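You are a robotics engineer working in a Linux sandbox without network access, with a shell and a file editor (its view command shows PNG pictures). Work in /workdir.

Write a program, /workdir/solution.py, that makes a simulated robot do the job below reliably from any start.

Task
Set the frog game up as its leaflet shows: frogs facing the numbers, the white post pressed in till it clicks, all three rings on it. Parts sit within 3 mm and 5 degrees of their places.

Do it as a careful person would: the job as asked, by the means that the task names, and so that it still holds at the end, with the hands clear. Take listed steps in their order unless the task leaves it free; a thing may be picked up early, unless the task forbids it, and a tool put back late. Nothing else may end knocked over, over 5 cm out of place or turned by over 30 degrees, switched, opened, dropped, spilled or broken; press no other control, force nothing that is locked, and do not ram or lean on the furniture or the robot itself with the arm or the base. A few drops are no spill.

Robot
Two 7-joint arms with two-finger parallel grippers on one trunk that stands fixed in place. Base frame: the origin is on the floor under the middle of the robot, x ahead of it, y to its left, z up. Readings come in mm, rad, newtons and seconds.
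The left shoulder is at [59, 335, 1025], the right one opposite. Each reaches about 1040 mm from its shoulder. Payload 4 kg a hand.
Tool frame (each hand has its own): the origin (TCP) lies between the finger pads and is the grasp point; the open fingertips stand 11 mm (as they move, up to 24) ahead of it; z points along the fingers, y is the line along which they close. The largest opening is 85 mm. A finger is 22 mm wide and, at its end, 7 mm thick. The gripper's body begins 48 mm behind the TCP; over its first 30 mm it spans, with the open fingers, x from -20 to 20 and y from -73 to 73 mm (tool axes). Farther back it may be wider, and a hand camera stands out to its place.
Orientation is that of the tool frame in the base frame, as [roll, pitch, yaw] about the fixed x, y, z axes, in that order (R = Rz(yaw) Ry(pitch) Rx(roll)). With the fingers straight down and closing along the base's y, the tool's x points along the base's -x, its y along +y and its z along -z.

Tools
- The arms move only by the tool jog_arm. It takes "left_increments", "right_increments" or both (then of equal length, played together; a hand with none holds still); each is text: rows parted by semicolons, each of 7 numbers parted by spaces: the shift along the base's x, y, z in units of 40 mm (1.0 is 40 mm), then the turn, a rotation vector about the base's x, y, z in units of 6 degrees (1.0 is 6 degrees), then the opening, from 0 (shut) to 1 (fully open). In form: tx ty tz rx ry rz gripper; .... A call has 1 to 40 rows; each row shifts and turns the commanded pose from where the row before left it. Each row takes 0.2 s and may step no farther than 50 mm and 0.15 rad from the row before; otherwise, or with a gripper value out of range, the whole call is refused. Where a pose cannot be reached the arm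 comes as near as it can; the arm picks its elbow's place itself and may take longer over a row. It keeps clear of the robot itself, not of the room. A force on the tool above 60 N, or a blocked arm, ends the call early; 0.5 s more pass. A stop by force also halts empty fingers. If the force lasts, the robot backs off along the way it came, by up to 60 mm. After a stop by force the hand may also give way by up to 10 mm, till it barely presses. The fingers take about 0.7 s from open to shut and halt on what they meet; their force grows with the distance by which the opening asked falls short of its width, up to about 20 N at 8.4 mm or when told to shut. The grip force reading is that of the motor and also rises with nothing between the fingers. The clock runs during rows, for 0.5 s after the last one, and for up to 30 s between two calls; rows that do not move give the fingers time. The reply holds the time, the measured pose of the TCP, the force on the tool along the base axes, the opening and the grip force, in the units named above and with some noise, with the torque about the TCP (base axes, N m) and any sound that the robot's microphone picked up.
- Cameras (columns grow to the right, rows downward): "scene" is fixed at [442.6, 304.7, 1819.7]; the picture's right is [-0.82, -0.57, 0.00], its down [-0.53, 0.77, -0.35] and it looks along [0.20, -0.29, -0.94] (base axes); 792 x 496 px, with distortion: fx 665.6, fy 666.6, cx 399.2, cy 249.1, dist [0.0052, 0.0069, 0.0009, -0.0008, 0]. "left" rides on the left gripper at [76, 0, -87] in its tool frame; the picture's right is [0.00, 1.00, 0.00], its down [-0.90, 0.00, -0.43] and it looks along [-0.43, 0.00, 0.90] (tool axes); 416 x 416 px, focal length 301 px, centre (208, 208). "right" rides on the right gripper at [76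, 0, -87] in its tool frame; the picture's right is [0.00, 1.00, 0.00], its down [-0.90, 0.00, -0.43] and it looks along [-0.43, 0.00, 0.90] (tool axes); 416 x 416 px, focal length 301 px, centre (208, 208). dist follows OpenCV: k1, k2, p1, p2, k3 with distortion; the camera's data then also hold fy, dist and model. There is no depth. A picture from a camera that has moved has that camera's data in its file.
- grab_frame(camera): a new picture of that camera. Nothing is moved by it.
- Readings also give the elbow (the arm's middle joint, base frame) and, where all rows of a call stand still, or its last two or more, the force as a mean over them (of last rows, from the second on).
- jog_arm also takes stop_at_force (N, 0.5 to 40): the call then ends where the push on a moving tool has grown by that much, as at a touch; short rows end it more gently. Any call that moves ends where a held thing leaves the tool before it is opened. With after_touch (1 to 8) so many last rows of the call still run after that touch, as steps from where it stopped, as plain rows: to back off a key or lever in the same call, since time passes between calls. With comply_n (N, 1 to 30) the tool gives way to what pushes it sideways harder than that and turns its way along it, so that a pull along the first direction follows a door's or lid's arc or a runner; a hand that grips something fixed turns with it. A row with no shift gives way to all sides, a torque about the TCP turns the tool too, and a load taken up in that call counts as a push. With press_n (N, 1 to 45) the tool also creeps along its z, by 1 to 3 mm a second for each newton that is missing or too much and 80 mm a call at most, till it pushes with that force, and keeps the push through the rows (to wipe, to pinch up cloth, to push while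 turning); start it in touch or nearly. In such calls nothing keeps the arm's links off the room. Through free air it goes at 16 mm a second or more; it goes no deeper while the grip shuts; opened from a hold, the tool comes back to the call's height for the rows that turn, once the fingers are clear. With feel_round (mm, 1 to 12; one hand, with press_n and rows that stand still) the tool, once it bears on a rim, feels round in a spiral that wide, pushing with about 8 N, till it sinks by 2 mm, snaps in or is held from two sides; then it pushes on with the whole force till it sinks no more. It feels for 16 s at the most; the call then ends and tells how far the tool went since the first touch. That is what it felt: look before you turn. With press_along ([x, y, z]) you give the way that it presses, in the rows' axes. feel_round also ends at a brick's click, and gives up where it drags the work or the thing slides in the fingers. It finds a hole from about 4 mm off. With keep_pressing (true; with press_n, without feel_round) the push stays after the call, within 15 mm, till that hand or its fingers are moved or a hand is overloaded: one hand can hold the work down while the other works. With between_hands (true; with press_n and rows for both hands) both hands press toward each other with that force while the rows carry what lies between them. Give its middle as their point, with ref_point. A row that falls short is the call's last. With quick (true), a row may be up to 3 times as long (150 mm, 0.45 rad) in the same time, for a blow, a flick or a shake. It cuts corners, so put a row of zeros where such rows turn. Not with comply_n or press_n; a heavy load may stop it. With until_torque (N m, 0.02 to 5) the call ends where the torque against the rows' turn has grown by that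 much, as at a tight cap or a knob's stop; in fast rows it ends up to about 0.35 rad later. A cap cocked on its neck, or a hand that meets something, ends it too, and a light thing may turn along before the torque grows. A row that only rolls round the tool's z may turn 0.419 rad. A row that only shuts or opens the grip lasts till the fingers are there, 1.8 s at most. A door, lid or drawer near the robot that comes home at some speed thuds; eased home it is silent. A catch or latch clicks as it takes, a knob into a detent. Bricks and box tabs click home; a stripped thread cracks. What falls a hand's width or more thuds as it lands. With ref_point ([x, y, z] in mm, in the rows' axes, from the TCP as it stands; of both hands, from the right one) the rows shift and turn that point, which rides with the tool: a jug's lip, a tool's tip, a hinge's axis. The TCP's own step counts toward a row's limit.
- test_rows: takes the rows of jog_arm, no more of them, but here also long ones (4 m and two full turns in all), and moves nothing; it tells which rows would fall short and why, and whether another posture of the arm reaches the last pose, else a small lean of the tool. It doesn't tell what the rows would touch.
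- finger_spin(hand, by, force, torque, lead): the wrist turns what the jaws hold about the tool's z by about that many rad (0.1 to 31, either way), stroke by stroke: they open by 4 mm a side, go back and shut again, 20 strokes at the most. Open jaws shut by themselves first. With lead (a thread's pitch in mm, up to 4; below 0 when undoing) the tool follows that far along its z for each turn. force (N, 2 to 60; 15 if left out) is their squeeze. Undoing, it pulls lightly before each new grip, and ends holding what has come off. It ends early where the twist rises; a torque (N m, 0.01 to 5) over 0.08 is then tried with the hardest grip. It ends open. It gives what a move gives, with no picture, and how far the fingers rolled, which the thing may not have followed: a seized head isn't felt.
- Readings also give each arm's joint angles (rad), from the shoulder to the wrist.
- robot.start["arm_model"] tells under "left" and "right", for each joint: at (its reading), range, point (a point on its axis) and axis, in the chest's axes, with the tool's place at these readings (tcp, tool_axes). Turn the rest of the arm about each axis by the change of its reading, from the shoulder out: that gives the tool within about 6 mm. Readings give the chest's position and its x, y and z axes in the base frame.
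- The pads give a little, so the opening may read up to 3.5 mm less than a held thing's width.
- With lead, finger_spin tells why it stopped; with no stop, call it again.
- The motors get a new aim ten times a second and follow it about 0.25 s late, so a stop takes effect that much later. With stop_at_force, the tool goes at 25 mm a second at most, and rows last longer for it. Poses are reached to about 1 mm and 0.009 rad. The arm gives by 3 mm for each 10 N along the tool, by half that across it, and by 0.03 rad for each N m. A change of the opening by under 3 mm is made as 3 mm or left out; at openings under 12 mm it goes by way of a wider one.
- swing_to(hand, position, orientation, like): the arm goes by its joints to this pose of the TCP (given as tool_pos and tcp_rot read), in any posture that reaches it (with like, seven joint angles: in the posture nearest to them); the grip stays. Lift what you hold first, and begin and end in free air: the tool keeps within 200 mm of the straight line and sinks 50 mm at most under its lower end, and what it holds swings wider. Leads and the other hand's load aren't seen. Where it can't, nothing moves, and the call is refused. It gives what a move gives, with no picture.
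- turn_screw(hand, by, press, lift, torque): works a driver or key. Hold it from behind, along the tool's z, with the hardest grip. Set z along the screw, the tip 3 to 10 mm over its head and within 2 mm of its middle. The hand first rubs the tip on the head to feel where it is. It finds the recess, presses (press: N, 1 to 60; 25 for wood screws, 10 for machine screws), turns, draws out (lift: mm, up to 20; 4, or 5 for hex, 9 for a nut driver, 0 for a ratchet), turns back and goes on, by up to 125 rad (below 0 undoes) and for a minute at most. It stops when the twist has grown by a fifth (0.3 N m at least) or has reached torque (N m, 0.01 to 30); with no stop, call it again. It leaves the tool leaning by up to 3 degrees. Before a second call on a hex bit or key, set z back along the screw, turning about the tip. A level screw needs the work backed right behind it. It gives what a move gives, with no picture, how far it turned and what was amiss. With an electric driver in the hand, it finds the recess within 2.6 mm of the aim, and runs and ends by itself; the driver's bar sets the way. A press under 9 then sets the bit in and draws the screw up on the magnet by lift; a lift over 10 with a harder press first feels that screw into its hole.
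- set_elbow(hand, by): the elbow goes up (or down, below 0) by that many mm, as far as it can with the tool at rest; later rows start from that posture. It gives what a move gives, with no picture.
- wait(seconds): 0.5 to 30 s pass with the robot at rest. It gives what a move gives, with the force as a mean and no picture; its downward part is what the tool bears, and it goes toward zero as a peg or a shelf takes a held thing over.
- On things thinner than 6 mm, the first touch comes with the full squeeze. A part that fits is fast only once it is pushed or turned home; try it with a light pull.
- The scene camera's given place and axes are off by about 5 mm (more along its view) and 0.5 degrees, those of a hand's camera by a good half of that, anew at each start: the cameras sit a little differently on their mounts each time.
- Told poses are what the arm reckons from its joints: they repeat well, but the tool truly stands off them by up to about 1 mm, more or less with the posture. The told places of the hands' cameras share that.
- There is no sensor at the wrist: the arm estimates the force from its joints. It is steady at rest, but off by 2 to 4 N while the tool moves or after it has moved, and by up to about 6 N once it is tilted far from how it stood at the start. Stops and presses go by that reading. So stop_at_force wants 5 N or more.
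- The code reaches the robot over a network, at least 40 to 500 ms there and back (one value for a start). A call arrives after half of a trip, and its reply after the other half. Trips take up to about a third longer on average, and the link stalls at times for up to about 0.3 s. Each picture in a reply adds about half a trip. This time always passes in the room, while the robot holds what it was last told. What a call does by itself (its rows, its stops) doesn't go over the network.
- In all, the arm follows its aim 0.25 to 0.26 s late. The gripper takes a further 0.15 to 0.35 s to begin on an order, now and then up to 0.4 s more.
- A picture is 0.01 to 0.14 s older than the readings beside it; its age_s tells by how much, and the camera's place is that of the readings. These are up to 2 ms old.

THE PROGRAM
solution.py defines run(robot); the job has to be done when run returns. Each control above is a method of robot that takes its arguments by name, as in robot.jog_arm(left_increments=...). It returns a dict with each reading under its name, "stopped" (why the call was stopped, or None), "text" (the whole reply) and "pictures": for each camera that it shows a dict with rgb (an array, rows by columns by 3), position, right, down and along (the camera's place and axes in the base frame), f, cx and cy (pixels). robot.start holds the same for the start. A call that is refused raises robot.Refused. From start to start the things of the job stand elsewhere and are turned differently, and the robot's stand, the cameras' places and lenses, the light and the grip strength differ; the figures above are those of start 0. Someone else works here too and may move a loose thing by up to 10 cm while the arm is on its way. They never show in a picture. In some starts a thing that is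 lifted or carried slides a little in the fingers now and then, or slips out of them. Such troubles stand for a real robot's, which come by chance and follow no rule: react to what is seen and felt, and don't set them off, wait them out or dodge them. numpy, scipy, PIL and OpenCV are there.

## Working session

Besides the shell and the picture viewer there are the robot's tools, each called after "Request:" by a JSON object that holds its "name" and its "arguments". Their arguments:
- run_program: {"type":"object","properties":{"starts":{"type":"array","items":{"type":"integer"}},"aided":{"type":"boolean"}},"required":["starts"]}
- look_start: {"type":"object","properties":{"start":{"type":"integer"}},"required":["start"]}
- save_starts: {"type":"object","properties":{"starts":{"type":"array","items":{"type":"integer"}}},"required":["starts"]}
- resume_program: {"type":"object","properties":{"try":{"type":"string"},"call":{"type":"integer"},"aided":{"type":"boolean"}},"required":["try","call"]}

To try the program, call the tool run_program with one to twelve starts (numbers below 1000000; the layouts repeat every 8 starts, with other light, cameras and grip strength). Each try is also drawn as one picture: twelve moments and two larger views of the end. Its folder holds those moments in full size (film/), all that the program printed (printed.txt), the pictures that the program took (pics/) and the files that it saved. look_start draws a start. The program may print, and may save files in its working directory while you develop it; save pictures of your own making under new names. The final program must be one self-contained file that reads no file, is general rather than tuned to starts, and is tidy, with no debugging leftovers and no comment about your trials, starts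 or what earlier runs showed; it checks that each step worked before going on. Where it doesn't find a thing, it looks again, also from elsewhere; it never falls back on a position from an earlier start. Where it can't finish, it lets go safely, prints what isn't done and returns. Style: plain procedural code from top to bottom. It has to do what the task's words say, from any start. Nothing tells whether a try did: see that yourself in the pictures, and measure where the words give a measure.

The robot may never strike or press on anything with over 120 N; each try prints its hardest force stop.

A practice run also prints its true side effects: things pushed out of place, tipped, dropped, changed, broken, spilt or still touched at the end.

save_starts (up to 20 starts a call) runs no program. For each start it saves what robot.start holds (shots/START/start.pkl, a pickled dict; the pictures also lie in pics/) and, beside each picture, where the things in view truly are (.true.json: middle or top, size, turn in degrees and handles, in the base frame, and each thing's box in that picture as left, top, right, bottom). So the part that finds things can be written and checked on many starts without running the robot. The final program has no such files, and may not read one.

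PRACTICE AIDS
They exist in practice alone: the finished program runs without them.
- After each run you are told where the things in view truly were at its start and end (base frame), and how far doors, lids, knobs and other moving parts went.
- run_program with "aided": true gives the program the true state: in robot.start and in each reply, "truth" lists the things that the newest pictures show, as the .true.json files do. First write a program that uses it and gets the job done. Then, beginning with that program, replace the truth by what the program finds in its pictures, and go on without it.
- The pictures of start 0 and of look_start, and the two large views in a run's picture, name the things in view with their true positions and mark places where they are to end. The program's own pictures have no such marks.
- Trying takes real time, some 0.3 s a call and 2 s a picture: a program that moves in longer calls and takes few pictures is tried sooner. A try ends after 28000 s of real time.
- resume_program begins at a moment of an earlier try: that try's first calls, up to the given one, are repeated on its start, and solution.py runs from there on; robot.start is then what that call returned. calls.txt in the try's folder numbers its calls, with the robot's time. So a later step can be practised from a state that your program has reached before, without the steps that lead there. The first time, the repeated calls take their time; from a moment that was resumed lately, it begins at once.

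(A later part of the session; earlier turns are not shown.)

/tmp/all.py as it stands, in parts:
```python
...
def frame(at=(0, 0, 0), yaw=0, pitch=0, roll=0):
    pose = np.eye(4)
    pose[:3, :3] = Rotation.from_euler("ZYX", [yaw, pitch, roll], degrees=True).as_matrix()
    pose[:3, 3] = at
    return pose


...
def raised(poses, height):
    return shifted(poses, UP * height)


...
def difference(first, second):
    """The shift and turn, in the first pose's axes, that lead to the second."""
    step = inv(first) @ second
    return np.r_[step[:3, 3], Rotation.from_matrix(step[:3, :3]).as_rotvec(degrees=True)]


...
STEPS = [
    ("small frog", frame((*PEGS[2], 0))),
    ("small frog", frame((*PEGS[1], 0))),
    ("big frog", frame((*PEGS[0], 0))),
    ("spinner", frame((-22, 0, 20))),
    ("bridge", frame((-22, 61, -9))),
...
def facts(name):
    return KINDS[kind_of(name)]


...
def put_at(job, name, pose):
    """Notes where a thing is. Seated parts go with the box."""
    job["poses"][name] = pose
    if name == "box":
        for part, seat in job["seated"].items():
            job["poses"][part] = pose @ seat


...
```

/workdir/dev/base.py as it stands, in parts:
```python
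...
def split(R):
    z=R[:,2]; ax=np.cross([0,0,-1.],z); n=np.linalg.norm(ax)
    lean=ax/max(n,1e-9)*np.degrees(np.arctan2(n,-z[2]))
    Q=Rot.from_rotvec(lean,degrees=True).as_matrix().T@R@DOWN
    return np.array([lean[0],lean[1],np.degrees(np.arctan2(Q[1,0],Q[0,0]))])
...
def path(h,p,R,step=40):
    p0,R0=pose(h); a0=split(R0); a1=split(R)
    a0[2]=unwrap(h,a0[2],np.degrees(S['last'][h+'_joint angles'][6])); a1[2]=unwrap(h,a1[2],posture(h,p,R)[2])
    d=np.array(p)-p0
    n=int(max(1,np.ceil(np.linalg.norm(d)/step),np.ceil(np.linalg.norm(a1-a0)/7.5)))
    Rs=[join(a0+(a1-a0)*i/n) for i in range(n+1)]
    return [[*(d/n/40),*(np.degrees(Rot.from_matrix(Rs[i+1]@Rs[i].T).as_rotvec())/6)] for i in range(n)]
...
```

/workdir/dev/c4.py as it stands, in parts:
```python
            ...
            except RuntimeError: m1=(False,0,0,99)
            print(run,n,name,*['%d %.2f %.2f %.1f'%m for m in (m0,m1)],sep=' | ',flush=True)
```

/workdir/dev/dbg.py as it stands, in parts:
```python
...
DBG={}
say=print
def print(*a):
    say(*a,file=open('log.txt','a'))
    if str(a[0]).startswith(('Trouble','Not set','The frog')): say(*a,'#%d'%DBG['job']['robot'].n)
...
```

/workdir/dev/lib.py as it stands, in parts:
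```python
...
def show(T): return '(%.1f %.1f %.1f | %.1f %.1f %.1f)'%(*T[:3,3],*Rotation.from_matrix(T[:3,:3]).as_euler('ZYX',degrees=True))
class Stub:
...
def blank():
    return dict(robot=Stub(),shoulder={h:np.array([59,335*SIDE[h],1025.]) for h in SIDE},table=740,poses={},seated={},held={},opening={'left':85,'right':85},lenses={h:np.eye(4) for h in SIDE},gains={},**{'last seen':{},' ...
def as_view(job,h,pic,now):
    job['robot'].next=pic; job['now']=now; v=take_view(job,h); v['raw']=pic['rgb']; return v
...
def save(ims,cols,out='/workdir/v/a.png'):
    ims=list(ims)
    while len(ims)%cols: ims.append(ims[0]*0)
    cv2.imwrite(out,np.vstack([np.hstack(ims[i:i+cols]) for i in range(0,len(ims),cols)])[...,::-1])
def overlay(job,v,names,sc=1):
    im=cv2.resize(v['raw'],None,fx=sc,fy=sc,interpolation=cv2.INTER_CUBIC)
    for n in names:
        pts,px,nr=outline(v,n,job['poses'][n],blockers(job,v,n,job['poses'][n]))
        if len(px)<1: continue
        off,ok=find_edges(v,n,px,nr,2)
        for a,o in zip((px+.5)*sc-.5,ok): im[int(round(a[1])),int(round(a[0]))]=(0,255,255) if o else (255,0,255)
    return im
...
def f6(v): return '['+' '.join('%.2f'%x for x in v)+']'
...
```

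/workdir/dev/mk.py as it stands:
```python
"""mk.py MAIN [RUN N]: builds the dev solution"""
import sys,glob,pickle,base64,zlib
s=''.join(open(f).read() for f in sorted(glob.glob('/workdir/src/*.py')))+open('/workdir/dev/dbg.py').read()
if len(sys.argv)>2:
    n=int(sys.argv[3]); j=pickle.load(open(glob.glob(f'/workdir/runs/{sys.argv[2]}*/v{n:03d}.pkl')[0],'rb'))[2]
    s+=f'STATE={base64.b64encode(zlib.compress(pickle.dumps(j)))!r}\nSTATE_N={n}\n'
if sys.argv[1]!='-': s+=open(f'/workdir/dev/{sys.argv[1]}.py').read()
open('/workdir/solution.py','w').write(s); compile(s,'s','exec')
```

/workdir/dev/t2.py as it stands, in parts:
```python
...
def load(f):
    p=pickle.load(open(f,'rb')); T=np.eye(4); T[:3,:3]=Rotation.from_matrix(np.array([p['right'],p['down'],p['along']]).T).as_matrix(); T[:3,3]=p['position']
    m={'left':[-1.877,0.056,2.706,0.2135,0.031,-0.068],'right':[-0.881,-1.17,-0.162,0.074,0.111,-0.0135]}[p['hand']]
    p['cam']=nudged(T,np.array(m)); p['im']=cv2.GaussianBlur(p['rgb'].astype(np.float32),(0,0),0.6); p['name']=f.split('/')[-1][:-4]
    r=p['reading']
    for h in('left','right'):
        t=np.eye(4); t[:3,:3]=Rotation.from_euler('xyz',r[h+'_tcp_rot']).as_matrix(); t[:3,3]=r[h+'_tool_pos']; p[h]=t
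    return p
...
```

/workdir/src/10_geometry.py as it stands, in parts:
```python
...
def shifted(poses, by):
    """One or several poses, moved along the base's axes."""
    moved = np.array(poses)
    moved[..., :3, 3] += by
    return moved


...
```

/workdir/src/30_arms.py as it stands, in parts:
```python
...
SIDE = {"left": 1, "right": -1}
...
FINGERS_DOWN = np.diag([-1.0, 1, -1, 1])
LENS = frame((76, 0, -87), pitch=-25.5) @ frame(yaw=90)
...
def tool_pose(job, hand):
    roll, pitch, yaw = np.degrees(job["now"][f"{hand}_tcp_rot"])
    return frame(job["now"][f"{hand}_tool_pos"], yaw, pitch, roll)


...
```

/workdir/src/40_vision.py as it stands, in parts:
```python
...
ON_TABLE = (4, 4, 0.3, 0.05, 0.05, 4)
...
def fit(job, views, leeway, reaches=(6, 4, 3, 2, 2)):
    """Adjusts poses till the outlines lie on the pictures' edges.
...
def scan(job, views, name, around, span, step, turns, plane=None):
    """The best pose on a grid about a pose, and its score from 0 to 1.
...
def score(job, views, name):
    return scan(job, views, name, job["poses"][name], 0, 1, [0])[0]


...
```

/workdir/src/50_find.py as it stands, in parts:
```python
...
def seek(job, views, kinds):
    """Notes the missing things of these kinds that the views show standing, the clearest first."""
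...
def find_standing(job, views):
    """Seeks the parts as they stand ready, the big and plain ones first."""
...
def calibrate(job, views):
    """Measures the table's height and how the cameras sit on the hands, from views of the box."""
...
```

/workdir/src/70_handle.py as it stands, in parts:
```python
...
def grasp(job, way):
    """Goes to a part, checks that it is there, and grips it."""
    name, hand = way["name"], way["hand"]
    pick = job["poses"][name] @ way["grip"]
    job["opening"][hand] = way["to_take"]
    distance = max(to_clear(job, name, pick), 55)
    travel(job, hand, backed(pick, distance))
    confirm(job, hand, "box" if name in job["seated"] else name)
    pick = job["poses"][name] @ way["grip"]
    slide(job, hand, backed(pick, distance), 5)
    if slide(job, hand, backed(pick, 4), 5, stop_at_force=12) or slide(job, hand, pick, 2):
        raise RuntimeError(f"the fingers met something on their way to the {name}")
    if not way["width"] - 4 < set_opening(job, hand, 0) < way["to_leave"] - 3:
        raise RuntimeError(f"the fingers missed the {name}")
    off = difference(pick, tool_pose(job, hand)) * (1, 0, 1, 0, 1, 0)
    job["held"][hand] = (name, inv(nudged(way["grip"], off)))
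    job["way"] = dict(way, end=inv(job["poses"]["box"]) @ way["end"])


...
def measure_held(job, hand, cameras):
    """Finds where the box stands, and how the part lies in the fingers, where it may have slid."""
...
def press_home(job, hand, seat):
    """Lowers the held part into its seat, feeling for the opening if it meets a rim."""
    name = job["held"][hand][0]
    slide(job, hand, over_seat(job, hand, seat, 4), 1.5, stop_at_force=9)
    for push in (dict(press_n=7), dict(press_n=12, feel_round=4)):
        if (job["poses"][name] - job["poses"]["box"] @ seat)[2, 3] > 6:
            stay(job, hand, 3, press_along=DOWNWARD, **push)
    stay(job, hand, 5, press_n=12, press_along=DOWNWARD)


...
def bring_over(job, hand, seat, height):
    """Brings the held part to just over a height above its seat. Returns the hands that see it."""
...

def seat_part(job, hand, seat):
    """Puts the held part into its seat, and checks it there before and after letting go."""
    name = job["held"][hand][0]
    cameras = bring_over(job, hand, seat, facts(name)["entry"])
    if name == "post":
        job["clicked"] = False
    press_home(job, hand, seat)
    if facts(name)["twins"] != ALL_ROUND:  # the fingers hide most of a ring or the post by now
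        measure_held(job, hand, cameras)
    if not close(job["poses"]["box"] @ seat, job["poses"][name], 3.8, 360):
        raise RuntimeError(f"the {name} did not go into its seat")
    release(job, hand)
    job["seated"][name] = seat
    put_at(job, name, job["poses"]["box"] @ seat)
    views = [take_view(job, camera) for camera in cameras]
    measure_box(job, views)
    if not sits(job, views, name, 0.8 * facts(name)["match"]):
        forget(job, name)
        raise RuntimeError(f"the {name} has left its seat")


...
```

```bash
cd /workdir; sed -n 280,337p src/40_vision.py; sed -n 213,272p src/50_find.py; sed -n 331,402p src/50_find.py; cat dev/ov.py
```

```text
def agreement(view, name, pose, in_front, shifts, step):
    """For each shift of a pose, the sum over its outline of how well edges and colour fit."""
    points, _, normals = outline(view, name, pose, in_front)
    if len(points) < 5:
        return np.zeros(len(shifts)), 0
    few = slice(None, None, len(points) // 80 + 1)
    spots, normals = project(view, points[few] + shifts[:, None]), normals[few]
    distance = norm(points.mean(0) - view["camera"][:3, 3])
    blur = int(np.clip(round(0.5 * step * view["focus"] / distance), 1, 3))
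    colour, across = colour_map(view, facts(name)["colour"]), normals * (blur + 1)
    contrast = sample(colour, spots - across) - sample(colour, spots + across)
    fits = 0.7 * edge_strength(view, blur, spots, normals) + 0.3 * contrast
    return fits.mean(1) * len(points), len(points)


def scan(job, views, name, around, span, step, turns, plane=None):
    """The best pose on a grid about a pose, and its score from 0 to 1.

    The grid and the turns lie in the x-y plane of the frame `plane`, or else are level.
    """
    plane = frame(around[:3, 3]) if plane is None else plane
    offsets = np.arange(-round(span / step), round(span / step) + 1) * step
    shifts = np.array(list(product(offsets, offsets, [0]))) @ plane[:3, :3].T
    in_front = [blockers(job, view, name, around) for view in views]
    best = (-1, around)
    for turn in turns:
        pose = plane @ frame(yaw=turn) @ inv(plane) @ around
        sums, counts = zip(*(agreement(view, name, pose, solids, shifts, step)
                             for view, solids in zip(views, in_front)))
        scores = sum(sums) / max(sum(counts), 30)
        if scores.max() > best[0]:
            best = (scores.max(), shifted(pose, shifts[scores.argmax()]))
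    return best


def best_of(finds):
    return max(finds, key=lambda find: find[0])


def score(job, views, name):
    return scan(job, views, name, job["poses"][name], 0, 1, [0])[0]


def share_seen(job, view, name, pose):
    """How much of a thing at a pose the view shows, from 0 to 1."""
    points = apply(pose, part_skin(kind_of(name)))
    points = points[points[:, 2] >= np.median(points[:, 2]) - 1]
    points = points[::len(points) // 60 + 1]
    behind = hidden(view["camera"][:3, 3], points, blockers(job, view, name, pose), 0)
    return np.mean(in_picture(view, project(view, points), 5) & ~behind)


def showing(job, views, name, pose):
    """The views that show a good share of a thing at a pose, the best first."""
    shares = [share_seen(job, view, name, pose) for view in views]
    return [views[i] for i in np.argsort(shares, kind="stable")[::-1] if shares[i] > 0.35]


def find_standing(job, views):
    """Seeks the parts as they stand ready, the big and plain ones first."""
    seek(job, views, ["red board"])
    if not missing(job, "red board"):
        face_print(job, views)
    seek(job, views, ["blue board", "spinner"])
    place_holder(job)
    seek(job, views, ["post"])
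    seek(job, views, ["big frog", "small frog", "bridge", "ring"])


def centre_lens(job, hand, views):
    """Shifts a lens sideways till the fingers in its pictures mirror each other about the TCP."""
    tcp, focus = inv(LENS @ job["lenses"][hand])[:3, 3], views[0]["focus"]
    column, row = tcp[:2] / tcp[2] * focus + views[0]["centre"]
    strip = np.log(np.median([view["rgb"][int(row) - 20:int(row) + 50] for view in views], 0) + 30)
    shift = min(range(-40, 41), key=lambda by: abs(strip - np.roll(strip[:, ::-1], by, 1)).mean())
    aside = (column - (strip.shape[1] - 1 + shift) / 2) * tcp[2] / focus
    job["lenses"][hand] = job["lenses"][hand] @ frame((aside, 0, 0))


def calibrate(job, views):
    """Measures the table's height and how the cameras sit on the hands, from views of the box."""
    middle = [apply(job["poses"]["box"], (-10, 0, 0))]
    for view in views:
        view["camera"] = view["told"]
    for hand, (azimuth, tilt, distance) in product(SIDE, BOX_VIEWS):
        views.append(look(job, hand, middle, bearing(180 - azimuth * SIDE[hand], tilt), distance))
    leeway = dict(box=(5, 5, 10, 0.02, 0.02, 3), left=LENS_LEEWAY, right=LENS_LEEWAY)
    fit(job, views, leeway, (10, 8, 6, 4, 3, 2, 2))
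    shown = showing(job, views, "box", job["poses"]["box"])
    if not shown or min(score(job, [view], "box") for view in shown) < facts("box")["match"]:
        job["lenses"] = dict.fromkeys(SIDE, np.eye(4))
        raise RuntimeError("the pictures don't agree on where the box is")
    for hand in SIDE:
        centre_lens(job, hand, [view for view in views if view["hand"] == hand])
    job["table"] = job["poses"]["box"][2, 3] - BOX_HEIGHT
    job["poses"] = {"box": job["poses"]["box"]}


def fallen_poses(job, views, name, spot):
    """The likeliest poses of a part that lies about the spot, any side up."""
    middle, radius = size_of(name)
    step, finds = np.clip(radius / 12, 2.5, 5), []
    rolls = range(0, 360, 30) if facts(name)["twins"] != ALL_ROUND else (0, 180)
    for pitch, roll in [*product(range(-60, 61, 30), rolls), (90, 0), (-90, 0)]:
        pose = laid(job, name, frame(spot, 0, pitch, roll) @ frame(-middle))
        finds.append(scan(job, views, name, pose, 4 * step, step, range(0, 360, 15), frame(spot)))
    return [pose for _, pose in sorted(finds, key=lambda find: -find[0])[:12]]


def refined(job, views, name, pose, leeway, reaches=(4, 3, 3, 2, 2)):
    """The score and pose of a part after fitting it from a rough pose."""
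    guess = dict(job, poses={**job["poses"], name: pose})
    views = [dict(view) for view in views]
    fit(guess, views, {name: leeway}, reaches)
    return score(guess, views, name), guess["poses"][name]


def identify(job, views, name, spot):
def still_there(job, views, name, share=1.0):
    """Measures a loose thing anew. Tells whether the views show it at about its known place."""
    value, pose = scan(job, views, name, job["poses"][name], 6, 1, (-4, -2, 0, 2, 4))
    if value < 0.9 * share * facts(name)["match"]:
        return False
    put_at(job, name, pose)
    fit(job, views, {name: ON_TABLE}, (4, 3, 2, 2))
    return True


def sits(job, views, name, least):
    """Whether the views show a part in its seat with that score, and no better beside it."""
    seat = job["poses"][name]
    in_seat, _ = best_of(scan(job, views, name, raised(seat, height), 1.5, 0.75, [0])
                         for height in (-1, 0, 1))
    _, pose = best_of(scan(job, views, name, raised(seat, height), 9, 1.5, (-6, 0, 6))
                      for height in (0, 5, 10))
    value, pose = refined(job, views, name, pose, ASKEW)
    if close(seat, pose, 3, 360):
        return max(value, in_seat) > least
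    return in_seat > max(least, value - 0.1)


def lean_of(job, views, name):
    """By how much a seated board leans in its slot."""
    seat = job["poses"][name]
    _, pose = best_of(refined(job, views, name, seat @ frame(pitch=lean), IN_SLOT)
                      for lean in (-3, 0, 3))
    return abs(difference(seat, pose)[4])


def review(job, views):
    """Measures the known things anew, and forgets those that are gone from their places."""
    for name in sorted(set(standing(job)) - {"holder"}, key=lambda name: name != "box"):
        seen = name in job["poses"] and showing(job, views, name, job["poses"][name])
        if seen and name in job["seated"]:
            if not covered(job, name) and not sits(job, seen, name, 0.5 * facts(name)["match"]):
                forget(job, name)
        elif seen and not still_there(job, seen, name, FROM_AFAR):
            forget(job, name)


def covered(job, name):
    """Whether a ring lies on top of a seated part."""
    above = raised(job["seated"][name], 9)
    return any(close(above, seat, 1, 360) for seat in job["seated"].values())


def survey(job):
    """Looks the table over, and again from elsewhere while something is missing."""
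    for hand in job["held"]:
        withdraw(job, hand)
    for azimuth, tilt in SWEEPS:
        views = sweep(job, azimuth, tilt)
        review(job, views)
        seek(job, views, ["box"])
        if missing(job, "box"):
            continue
        if not job["first seen"]:
            find_standing(job, views)
            calibrate(job, views)
            find_standing(job, views)
            job["first seen"] = dict(job["poses"])
        for name in lost_parts(job):
            recover(job, views, name)
            place_holder(job)
        if not lost_parts(job):
            return
    if missing(job, "box"):
        raise RuntimeError("the box is not to be seen")


import sys,glob,pickle,numpy as np,cv2
from scipy.spatial.transform import Rotation as Rot
g,b,m,D=pickle.load(open('dev/boxfit.pkl','rb'))
fs=sorted(glob.glob('runs/005_start0/box*.pkl'))
def proj(p,X,d):
    X=X@Rot.from_euler('z',b[2],degrees=True).as_matrix().T+[b[0],b[1],g['z']]
    A=np.array([p['right'],p['down'],p['along']]); Y=(X-p['position'])@A.T
    e=m[p['hand']]+d
    Y=(Y-e[:3])@Rot.from_rotvec(e[3:],degrees=True).as_matrix()
    return np.stack([p['cx']-.5+p['f']*Y[...,0]/Y[...,2],p['cy']-.5+p['f']*Y[...,1]/Y[...,2]],-1)
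def plane(name,o,ex,ey,half=14,px=14):
    i=[k for k,f in enumerate(fs) if f.endswith(name+'.pkl')][0]; p=pickle.load(open(fs[i],'rb'))
    t=(np.arange(2*half*px)+.5)/px-half; A,B=np.meshgrid(t,-t)
    X=np.array(o)+A[...,None]*np.array(ex)+B[...,None]*np.array(ey)
    uv=proj(p,X,D[i]).astype(np.float32); im=cv2.remap(p['rgb'],uv[...,0],uv[...,1],cv2.INTER_CUBIC)
    for k in range(-half,half+1,2):
        for l in range(-half,half+1,2): cv2.circle(im,((k+half)*px,(l+half)*px),2 if k==0 or l==0 else 1,(255,0,255),-1)
    cv2.putText(im,'%s %s'%(name,o),(2,14),0,0.5,(255,255,255)); return im
T=((0,-1,0),(1,0,0))
ims=[plane('boxR4',(44,0,8),*T),plane('boxR4',(48,-60,8),*T),plane('boxL6',(48,60,8),*T),plane('boxR9',(44,0,4),(-1,0,0),(0,0,1)),
 plane('boxR4',(-22,-23,28),*T),plane('boxR6',(-22,-23,28),*T),plane('boxR8',(-22,-26,16),(-1,0,0),(0,0,1)),plane('boxR9',(-22,-26,16),(-1,0,0),(0,0,1))]
cv2.imwrite('v/a.png',np.vstack([np.hstack(ims[:4]),np.hstack(ims[4:])])[...,::-1])
```

```bash
cd /workdir; sed -n 1,25p src/30_arms.py; cat > dev/q1.py <<'E'
exec(open('/workdir/dev/lib.py').read())
from PIL import Image
P='/workdir/runs/%s/pics/'%sys.argv[1]
def pic(n,h):
    j=json.load(open(P+'%03d_%s.json'%(n,h))); j['rgb']=np.array(Image.open(P+'%03d_%s.png'%(n,h)).convert('RGB')); return j
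def tool(j):
    T=frame(j['position']); T[:3,:3]=Rotation.from_matrix(np.c_[j['right'],j['down'],j['along']]).as_matrix(); return T@inv(LENS)
def now(**k):
    d={}
    for h in SIDE:
        T,w=k.get(h,(frame((300,700*SIDE[h],1300))@FINGERS_DOWN,85))
        d[h+'_tool_pos']=T[:3,3]; d[h+'_tcp_rot']=Rotation.from_matrix(T[:3,:3]).as_euler('xyz'); d[h+'_gripper_width']=w
    return d
def one(job,n,h):
    p=pic(n,h); return as_view(job,h,p,now(**{h:(tool(p),85)}))
L=sorted((int(os.path.basename(f)[:3]),os.path.basename(f)[4:-5]) for f in glob.glob(P+'*.json') if 'scene' not in f and '000' not in f)
job=blank(); job['examined']={}
vs=[one(job,*x) for x in L[:6]]
seek(job,vs,['box']); find_standing(job,vs); print({k:show(v) for k,v in job['poses'].items()})
it=iter(L[6:])
def look(job,h,*a):
    x=next(it); print(x,h); return one(job,*x)
calibrate(job,vs); print(show(job['poses']['box']),[f6(difference(np.eye(4),job['lenses'][h])) for h in SIDE])
pickle.dump({k:v for k,v in job.items() if k!='robot'},open('/workdir/dev/q1.pkl','wb'))
E
python dev/q1.py 038_start85; grep -n BOX_VIEWS src/*.py | head -2
```

```text
# ---------------------------------------------------------------- the arms and their room

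SIDE = {"left": 1, "right": -1}
OTHER = {"left": "right", "right": "left"}
UPPER_ARM, FOREARM, WRIST_TO_TCP = 421, 314, 309.5
FULL_REACH = 728
WIDE_OPEN = 85
EASY_POSTURE = [-0.18, 0.21, 0, 1.8, 0, 0.79, 0.16]
FINGERS_DOWN = np.diag([-1.0, 1, -1, 1])
LENS = frame((76, 0, -87), pitch=-25.5) @ frame(yaw=90)
FAR_LIMIT = 878  # the work area ends here; the leaflets stand beyond it
MAP_CORNER, MAP_SIZE = np.array([300, -700]), np.array([700, 1400])


def tool_pose(job, hand):
    roll, pitch, yaw = np.degrees(job["now"][f"{hand}_tcp_rot"])
    return frame(job["now"][f"{hand}_tool_pos"], yaw, pitch, roll)


def finger_reach(opening):
    """How far the fingertips stand ahead of the TCP."""
    return np.sqrt(57.5 ** 2 - (opening / 2 - 5.7) ** 2) - 33


@lru_cache(None)
{'box': '(746.6 -20.9 804.2 | 16.5 -0.0 0.0)', 'red board': '(764.2 -277.6 744.7 | 23.1 0.0 0.0)', 'blue board 1': '(708.9 -279.3 744.9 | 23.0 -0.0 0.0)', 'spinner': '(663.8 222.5 755.0 | 9.7 0.0 -0.0)', 'blue board 2': '(661.5 -299.9 744.9 | 23.1 -0.1 0.0)', 'holder': '(716.3 -297.9 740.0 | 23.1 0.0 0.0)', 'post': '(711.8 -386.9 747.0 | 32.6 -0.0 0.0)', 'ring 1': '(550.0 169.1 739.9 | -0.3 -0.0 -0.0)', 'ring 2': '(647.3 291.4 740.0 | -2.8 -0.0 0.0)', 'ring 3': '(672.7 386.3 740.0 | 0.1 -0.0 0.0)', 'bridge 1': '(569.9 -227.5 740.0 | 176.9 -0.0 0.0)', 'big frog': '(749.9 260.5 740.1 | 19.7 -0.0 0.0)', 'bridge 2': '(527.7 -308.9 740.0 | 167.1 0.0 -0.0)', 'small frog 1': '(730.3 367.0 740.0 | 10.8 0.0 -0.0)', 'small frog 2': '(740.2 162.9 740.1 | 29.1 -0.0 -0.0)'}
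(28, 'left') left
(33, 'left') left
(35, 'left') left
(42, 'right') right
(45, 'right') right
(50, 'right') right
(745.3 -20.4 804.2 | 16.5 -0.0 0.0) ['[-1.24 0.70 2.24 0.06 -0.15 -0.17]', '[0.38 1.23 -2.97 0.05 0.04 0.15]']
src/50_find.py:7:BOX_VIEWS = [(0, 45, 280), (80, 45, 260), (0, 5, 230)]  # the like, and the distance, for the box
src/50_find.py:239:    for hand, (azimuth, tilt, distance) in product(SIDE, BOX_VIEWS):
```

```bash
cd /workdir; cat > dev/q2.py <<'E'
src=open('/workdir/dev/q1.py').read().split('L=sorted')[0]; exec(src)
job=pickle.load(open('/workdir/dev/q1.pkl','rb')); job['robot']=Stub(); job['poses']={'box':job['poses']['box']}
def pair(a,b,w=8):
    pa,pb=pic(a,'right'),pic(b,'left'); n=now(right=(tool(pa),w),left=(tool(pb),85))
    return [as_view(job,'right',pa,n),as_view(job,'left',pb,n)]
v=one(job,67,'left'); 
vs=pair(315,316)
val,pose=scan(job,vs[1:],'box',job['poses']['box'],50,2,range(-12,13,2)); put_at(job,'box',pose); fit(job,vs[1:],{'box':ON_TABLE}); print(val,show(job['poses']['box']))
names=['small frog 1','small frog 2','big frog','spinner','bridge 1','bridge 2','red board','blue board 1']
for n,(k,s) in zip(names,STEPS): job['seated'][n]=s; put_at(job,n,job['poses']['box']@s)
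seat=STEPS[8][1]; name='blue board 2'
put_at(job,name,raised(job['poses']['box']@seat,36))
job['held']={'right':(name,inv(tool_pose(job,'right'))@job['poses'][name])}; job['way']={'aim':'seat'}
ims=[]
for a,b in ((315,316),(319,320),(343,344),(347,348),(398,399),(402,403),(411,412)):
    vs=pair(a,b); it=iter(vs); tv=take_view
    take_view=lambda j,h:next(it)
    put_at(job,name,tool_pose(job,'right')@job['held']['right'][1])
    measure_held(job,'right',['right','left']); take_view=tv
    print(a,show(job['poses']['box']),show(inv(job['poses']['box']@seat)@job['poses'][name]),[('%.2f %.2f'%(score(job,[v],'box'),score(job,[v],name)),f6(difference(v['told']@job['lenses'][v['hand']],v['camera']))) for v in vs][1:], '%.2f %.2f'%(score(job,vs[:1],'box'),score(job,vs[:1],name)))
    if a in(315,319): ims+=[overlay(job,v,['box',name],2) for v in vs]
save(ims,2)
E
python dev/q2.py 038_start85
```

```text
0.5442289629132979 (702.4 -33.8 804.1 | 12.0 0.0 0.0)
315 (701.8 -32.7 805.1 | 12.2 -0.0 -0.1) (-1.9 -0.8 34.7 | -0.4 0.7 0.1) [('0.88 0.84', '[0.39 -0.10 0.94 -0.01 0.05 0.02]')] 0.15 0.80
319 (701.7 -33.6 805.0 | 12.2 0.0 -0.1) (1.3 -0.6 17.4 | 0.0 0.4 -0.2) [('0.83 0.79', '[0.51 -0.51 1.34 0.04 0.06 0.05]')] 0.51 0.83
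343 (701.7 -32.9 804.8 | 12.2 -0.0 -0.2) (-1.1 -0.3 35.3 | -0.6 0.3 0.1) [('0.89 0.83', '[0.60 -0.01 1.04 -0.01 0.07 -0.00]')] 0.16 0.80
347 (702.0 -33.6 804.6 | 12.2 0.0 -0.2) (0.7 -0.3 17.0 | -0.2 0.4 0.0) [('0.85 0.78', '[0.55 -0.25 1.69 0.04 0.05 0.00]')] 0.51 0.82
398 (701.7 -33.0 804.5 | 12.3 0.0 -0.2) (-2.8 -0.2 34.4 | -0.9 0.8 -0.1) [('0.89 0.82', '[0.51 0.05 1.20 -0.01 0.06 -0.00]')] 0.18 0.81
402 (701.9 -33.8 804.7 | 12.2 0.0 -0.2) (-0.1 -0.7 17.8 | 0.1 0.2 -0.4) [('0.86 0.78', '[0.45 -0.27 1.67 0.05 0.07 0.02]')] 0.52 0.82
411 (701.8 -32.9 804.7 | 12.3 0.0 -0.2) (-1.6 0.4 -1.3 | -0.6 -0.5 0.0) [('0.84 0.79', '[0.47 0.17 1.25 0.00 0.04 -0.02]')] 0.17 0.82
```

View /workdir/v/a.png

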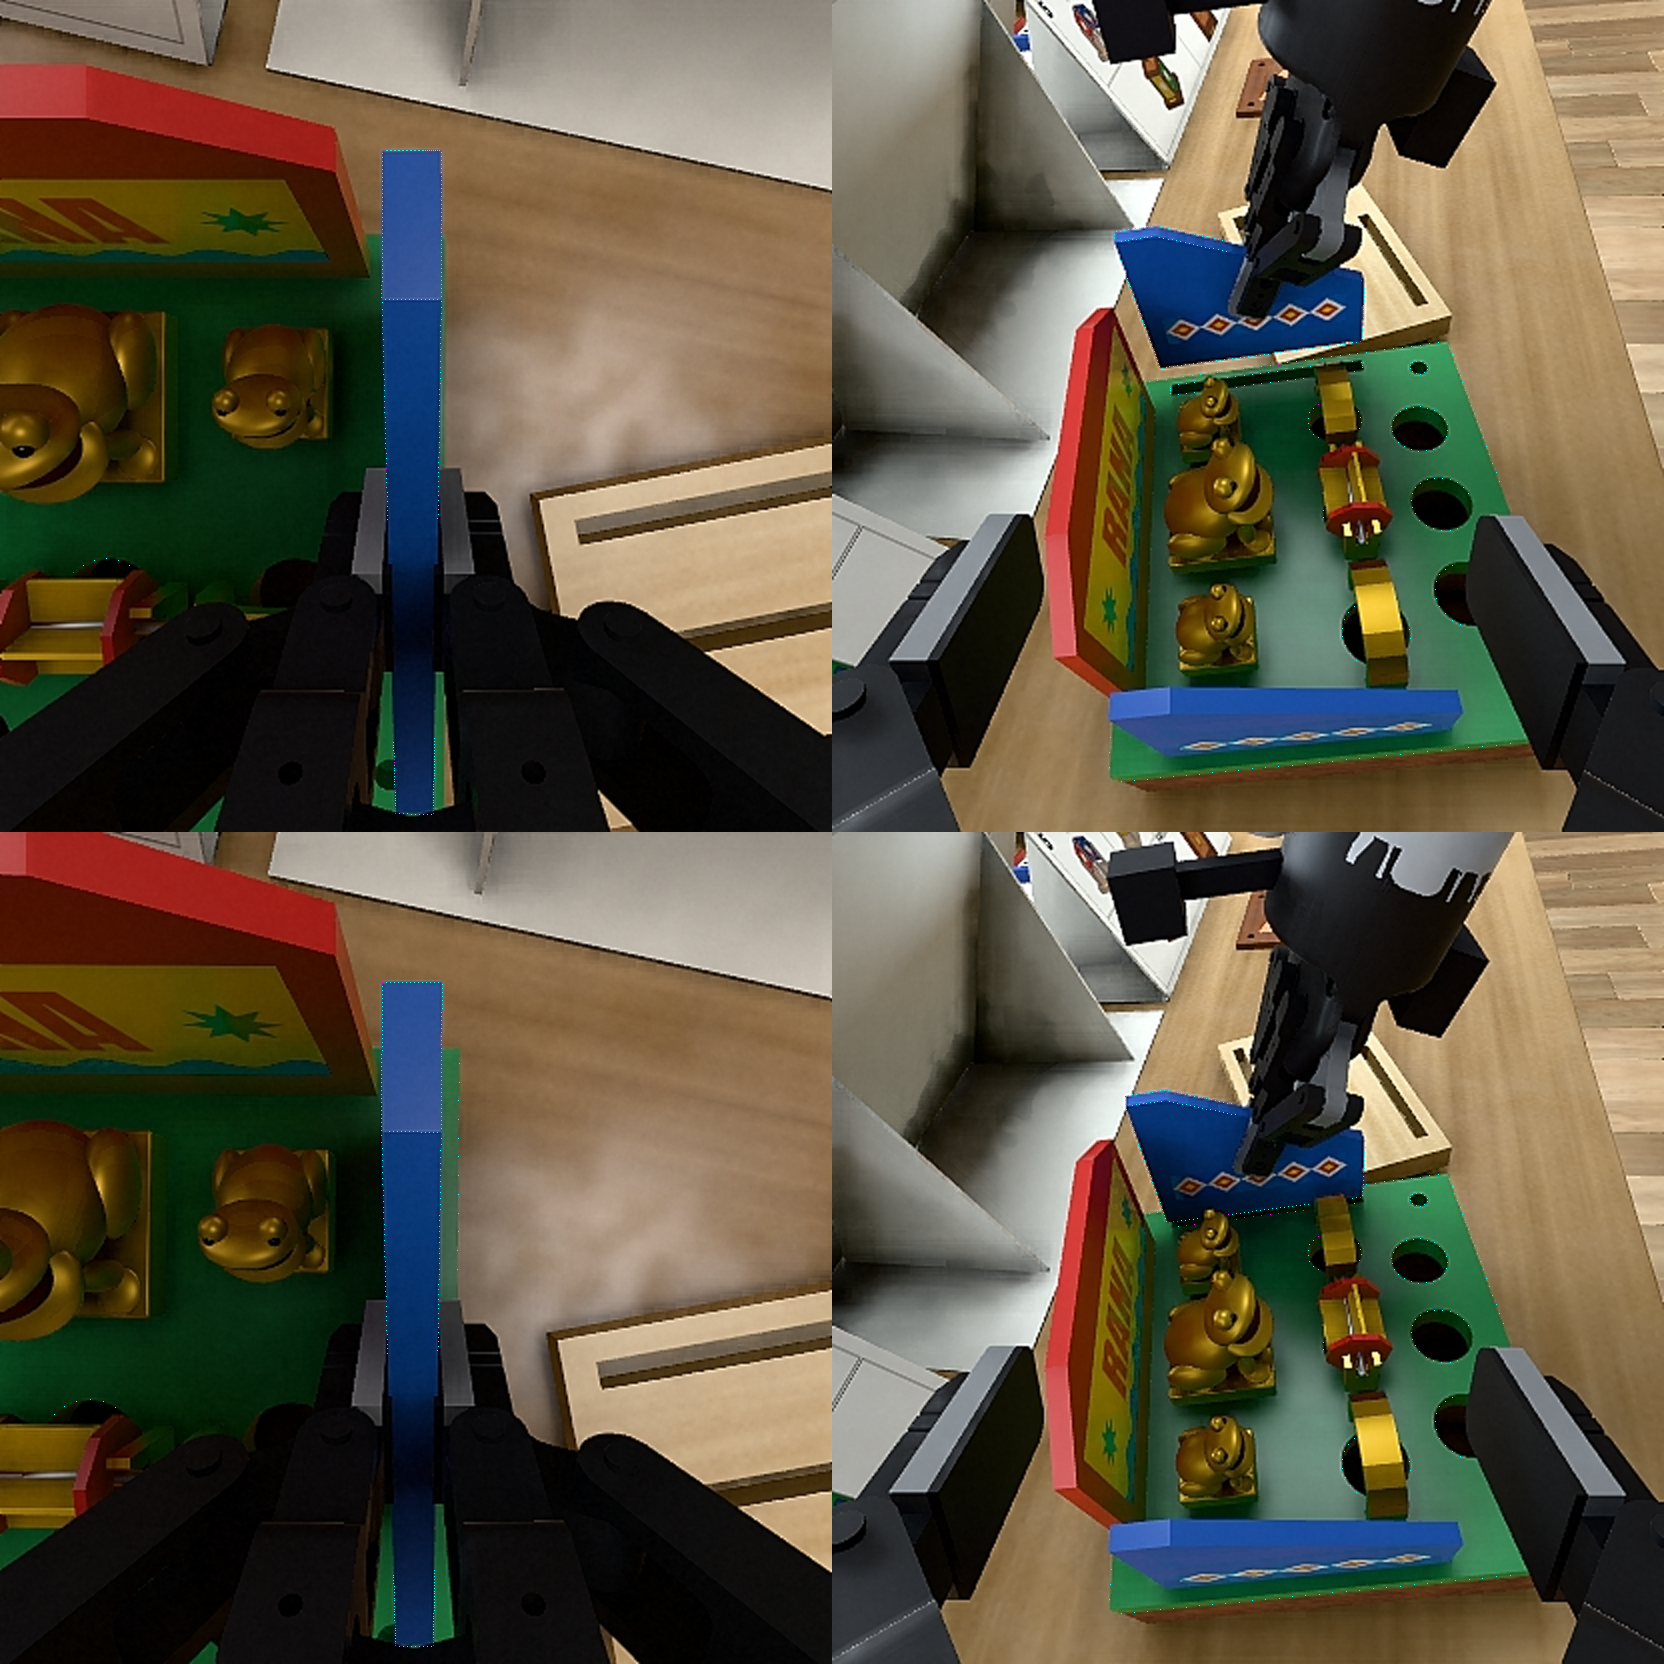

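```bash
cd /workdir; python - <<'E'
p='src/70_handle.py'; s=open(p).read()
def rep(a,b):
    global s
    assert s.count(a)==1,a
    s=s.replace(a,b)
rep('''    job["way"] = dict(way, end=inv(job["poses"]["box"]) @ way["end"])
''','''    job["way"] = dict(way, end=inv(job["poses"]["box"]) @ way["end"], aside=np.zeros(3))
''')
rep('''    name = job["held"][hand][0]
    cameras = bring_over(job, hand, seat, facts(name)["entry"])
    if name == "post":
        job["clicked"] = False
    press_home(job, hand, seat)
''','''    name, aim = job["held"][hand][0], shifted(seat, job["way"]["aside"])
    cameras = bring_over(job, hand, aim, facts(name)["entry"])
    if name == "post":
        job["clicked"] = False
    press_home(job, hand, aim)
''')
rep('''3.8, 360):
        raise RuntimeError(f"the {name} did not go into its seat")
''','''3.8, 360):
        if "board" in name:
            mend_aim(job, name, seat)
        raise RuntimeError(f"the {name} did not go into its seat")
''')
rep('''def seat_part(job, hand, seat):
''','''def mend_aim(job, name, seat):
    """A board that has caught its slot's end with one corner is next aimed toward the other."""
    rise = difference(seat, inv(job["poses"]["box"]) @ job["poses"][name])[3:] @ seat[:3, 0]
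    job["way"]["aside"] -= np.clip(rise / 3, -1.2, 1.2) * seat[:3, 1]


def seat_part(job, hand, seat):
''')
open(p,'w').write(s)
E
sed -n 17,45p src/10_geometry.py; cat dev/mess.py | head -30; cat dev/lg.sh
```

```text
def shifted(poses, by):
    """One or several poses, moved along the base's axes."""
    moved = np.array(poses)
    moved[..., :3, 3] += by
    return moved


def raised(poses, height):
    return shifted(poses, UP * height)


def nudged(pose, change):
    """The pose after a shift and a turn (a rotation vector) in its own axes."""
    step = shifted(np.eye(4), change[:3])
    step[:3, :3] = Rotation.from_rotvec(change[3:], degrees=True).as_matrix()
    return pose @ step


def difference(first, second):
    """The shift and turn, in the first pose's axes, that lead to the second."""
    step = inv(first) @ second
    return np.r_[step[:3, 3], Rotation.from_matrix(step[:3, :3]).as_rotvec(degrees=True)]


def close(first, second, distance, angle):
    change = difference(first, second)
    return norm(change[:3]) <= distance and norm(change[3:]) <= angle


def mess(job,name,turn,height=12,lean=None):
    """dev only: tips a part over by `turn` (rotation vector in the part's frame) and lets it fall"""
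    P=job['poses'][name]; G=laid(job,name,nudged(P,np.r_[0,0,0,turn])); best=None
    for at in [P[:3,3]]+[p[:3,3] for p in free_places(job,name,np.eye(4))[::17]]:
      for yaw in range(0,360,45):
        g=laid(job,name,frame(at,yaw)@shifted(G,-apply(G,size_of(name)[0]))); g=raised(g,height)
        if not vacant(job,name,g) or ground(job,name,g[:3,3]): continue
        c=least_cost(job,name,P,g)+norm(at-P[:3,3])/60+RNG.random()*3
        best=(best or [])+[(c,g)]
    w=cheapest(choose_grip(job,name,P,g) for c,g in sorted(best,key=lambda b:b[0])[:3])
    print('MESS',name,turn,w['cost'],show(w['end']) if 'end' in w else '')
    if 'end' not in w: return
    take(job,dict(w,seats=False)); h=w['hand']; travel(job,h,w['end']@inv(job['held'][h][1])); del job['held'][h]; set_opening(job,h,w['width']+16); lift(job,h,60)
    job['poses'][name]=laid(job,name,job['poses'][name]); DBG['mess']=DBG.get('mess',[])+[name]
RNG=np.random.default_rng(1)
def run(robot,f=run,begin0=begin):
    job=begin0(robot); survey(job)
    key=int(abs(robot.start['left_tool_pos'][0])*10)%3
    plans=[[('small frog 1',(0,-100,0)),('small frog 2',(80,0,0)),('big frog',(0,90,0)),('bridge 1',(0,80,0)),('post',(0,70,0))],
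           [('small frog 1',(0,90,0)),('big frog',(-80,0,0)),('bridge 2',(110,0,0)),('spinner',(45,0,0)),('ring 1',(0,90,0))],
           [('big frog',(0,-110,0)),('small frog 2',(0,125,0)),('bridge 1',(0,-70,0)),('bridge 2',(85,0,0)),('post',(0,-70,0))]]
    for n,t in plans[PLAN(job)]: attempt(job,lambda job:mess(job,n,t))
    globals()['begin']=lambda robot:job
    for n in DBG['mess']:
        if n in job['poses']: forget(job,n)
    f(robot)
PLAN=lambda job:{739:0,719:1,768:2}[min((739,719,768),key=lambda x:abs(x-job['poses']['box'][0,3]))]
#!/bin/bash
# lg.sh RUN FROM TO: log lines between call numbers
awk -v a=${2:-0} -v b=${3:-9999} 'match($0,/#[0-9]+/){n=substr($0,RSTART+1,RLENGTH-1)+0} n>=a&&n<=b' /workdir/runs/$1*/log.txt | sed 's/; box 0.\([0-9]*\) .*/; box .\1/; s/stopped in row . (.* hand): it sank and bears again, or is held from two sides/SANK/; s/stopped in row [0-9]* (.* hand): the force on the tool changed.*/TOUCH/' | cut -c1-${4:-170}
```

```bash
cd /workdir; python - <<'E'
p='src/70_handle.py'; s=open(p).read()
a='''    rise = difference(seat, inv(job["poses"]["box"]) @ job["poses"][name])[3:] @ seat[:3, 0]
'''
assert a in s
s=s.replace(a,'''    rise = difference(job["poses"]["box"] @ seat, job["poses"][name])[3]
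''')
open(p,'w').write(s)
E
cat > dev/q3.py <<'E'
STEPS[:]=STEPS[6:9]
RNG=None
def take(job,way,f=take):
    global RNG
    f(job,way); RNG=RNG or np.random.default_rng(int(job['first seen']['box'][0,3]*100))
    if way['aim']=='seat' and way['name'] not in DBG:
        DBG[way['name']]=1; b=np.array([RNG.uniform(-.6,.6),RNG.choice([-1,1])*RNG.uniform(1.2,2.2),0])
        job['way']['aside']=job['way']['end'][:3,:3]@b; say('BIAS',way['name'],f6(b))
def mend_aim(job,name,seat,f=mend_aim):
    f(job,name,seat); say('  mend',f6(difference(job['poses']['box']@seat,job['poses'][name])),'->',f6(job['way']['aside']@seat[:3,:3]))
E
cp solution.py bak/solution_038.py; python dev/mk.py q3
```

```text
(no output)
```

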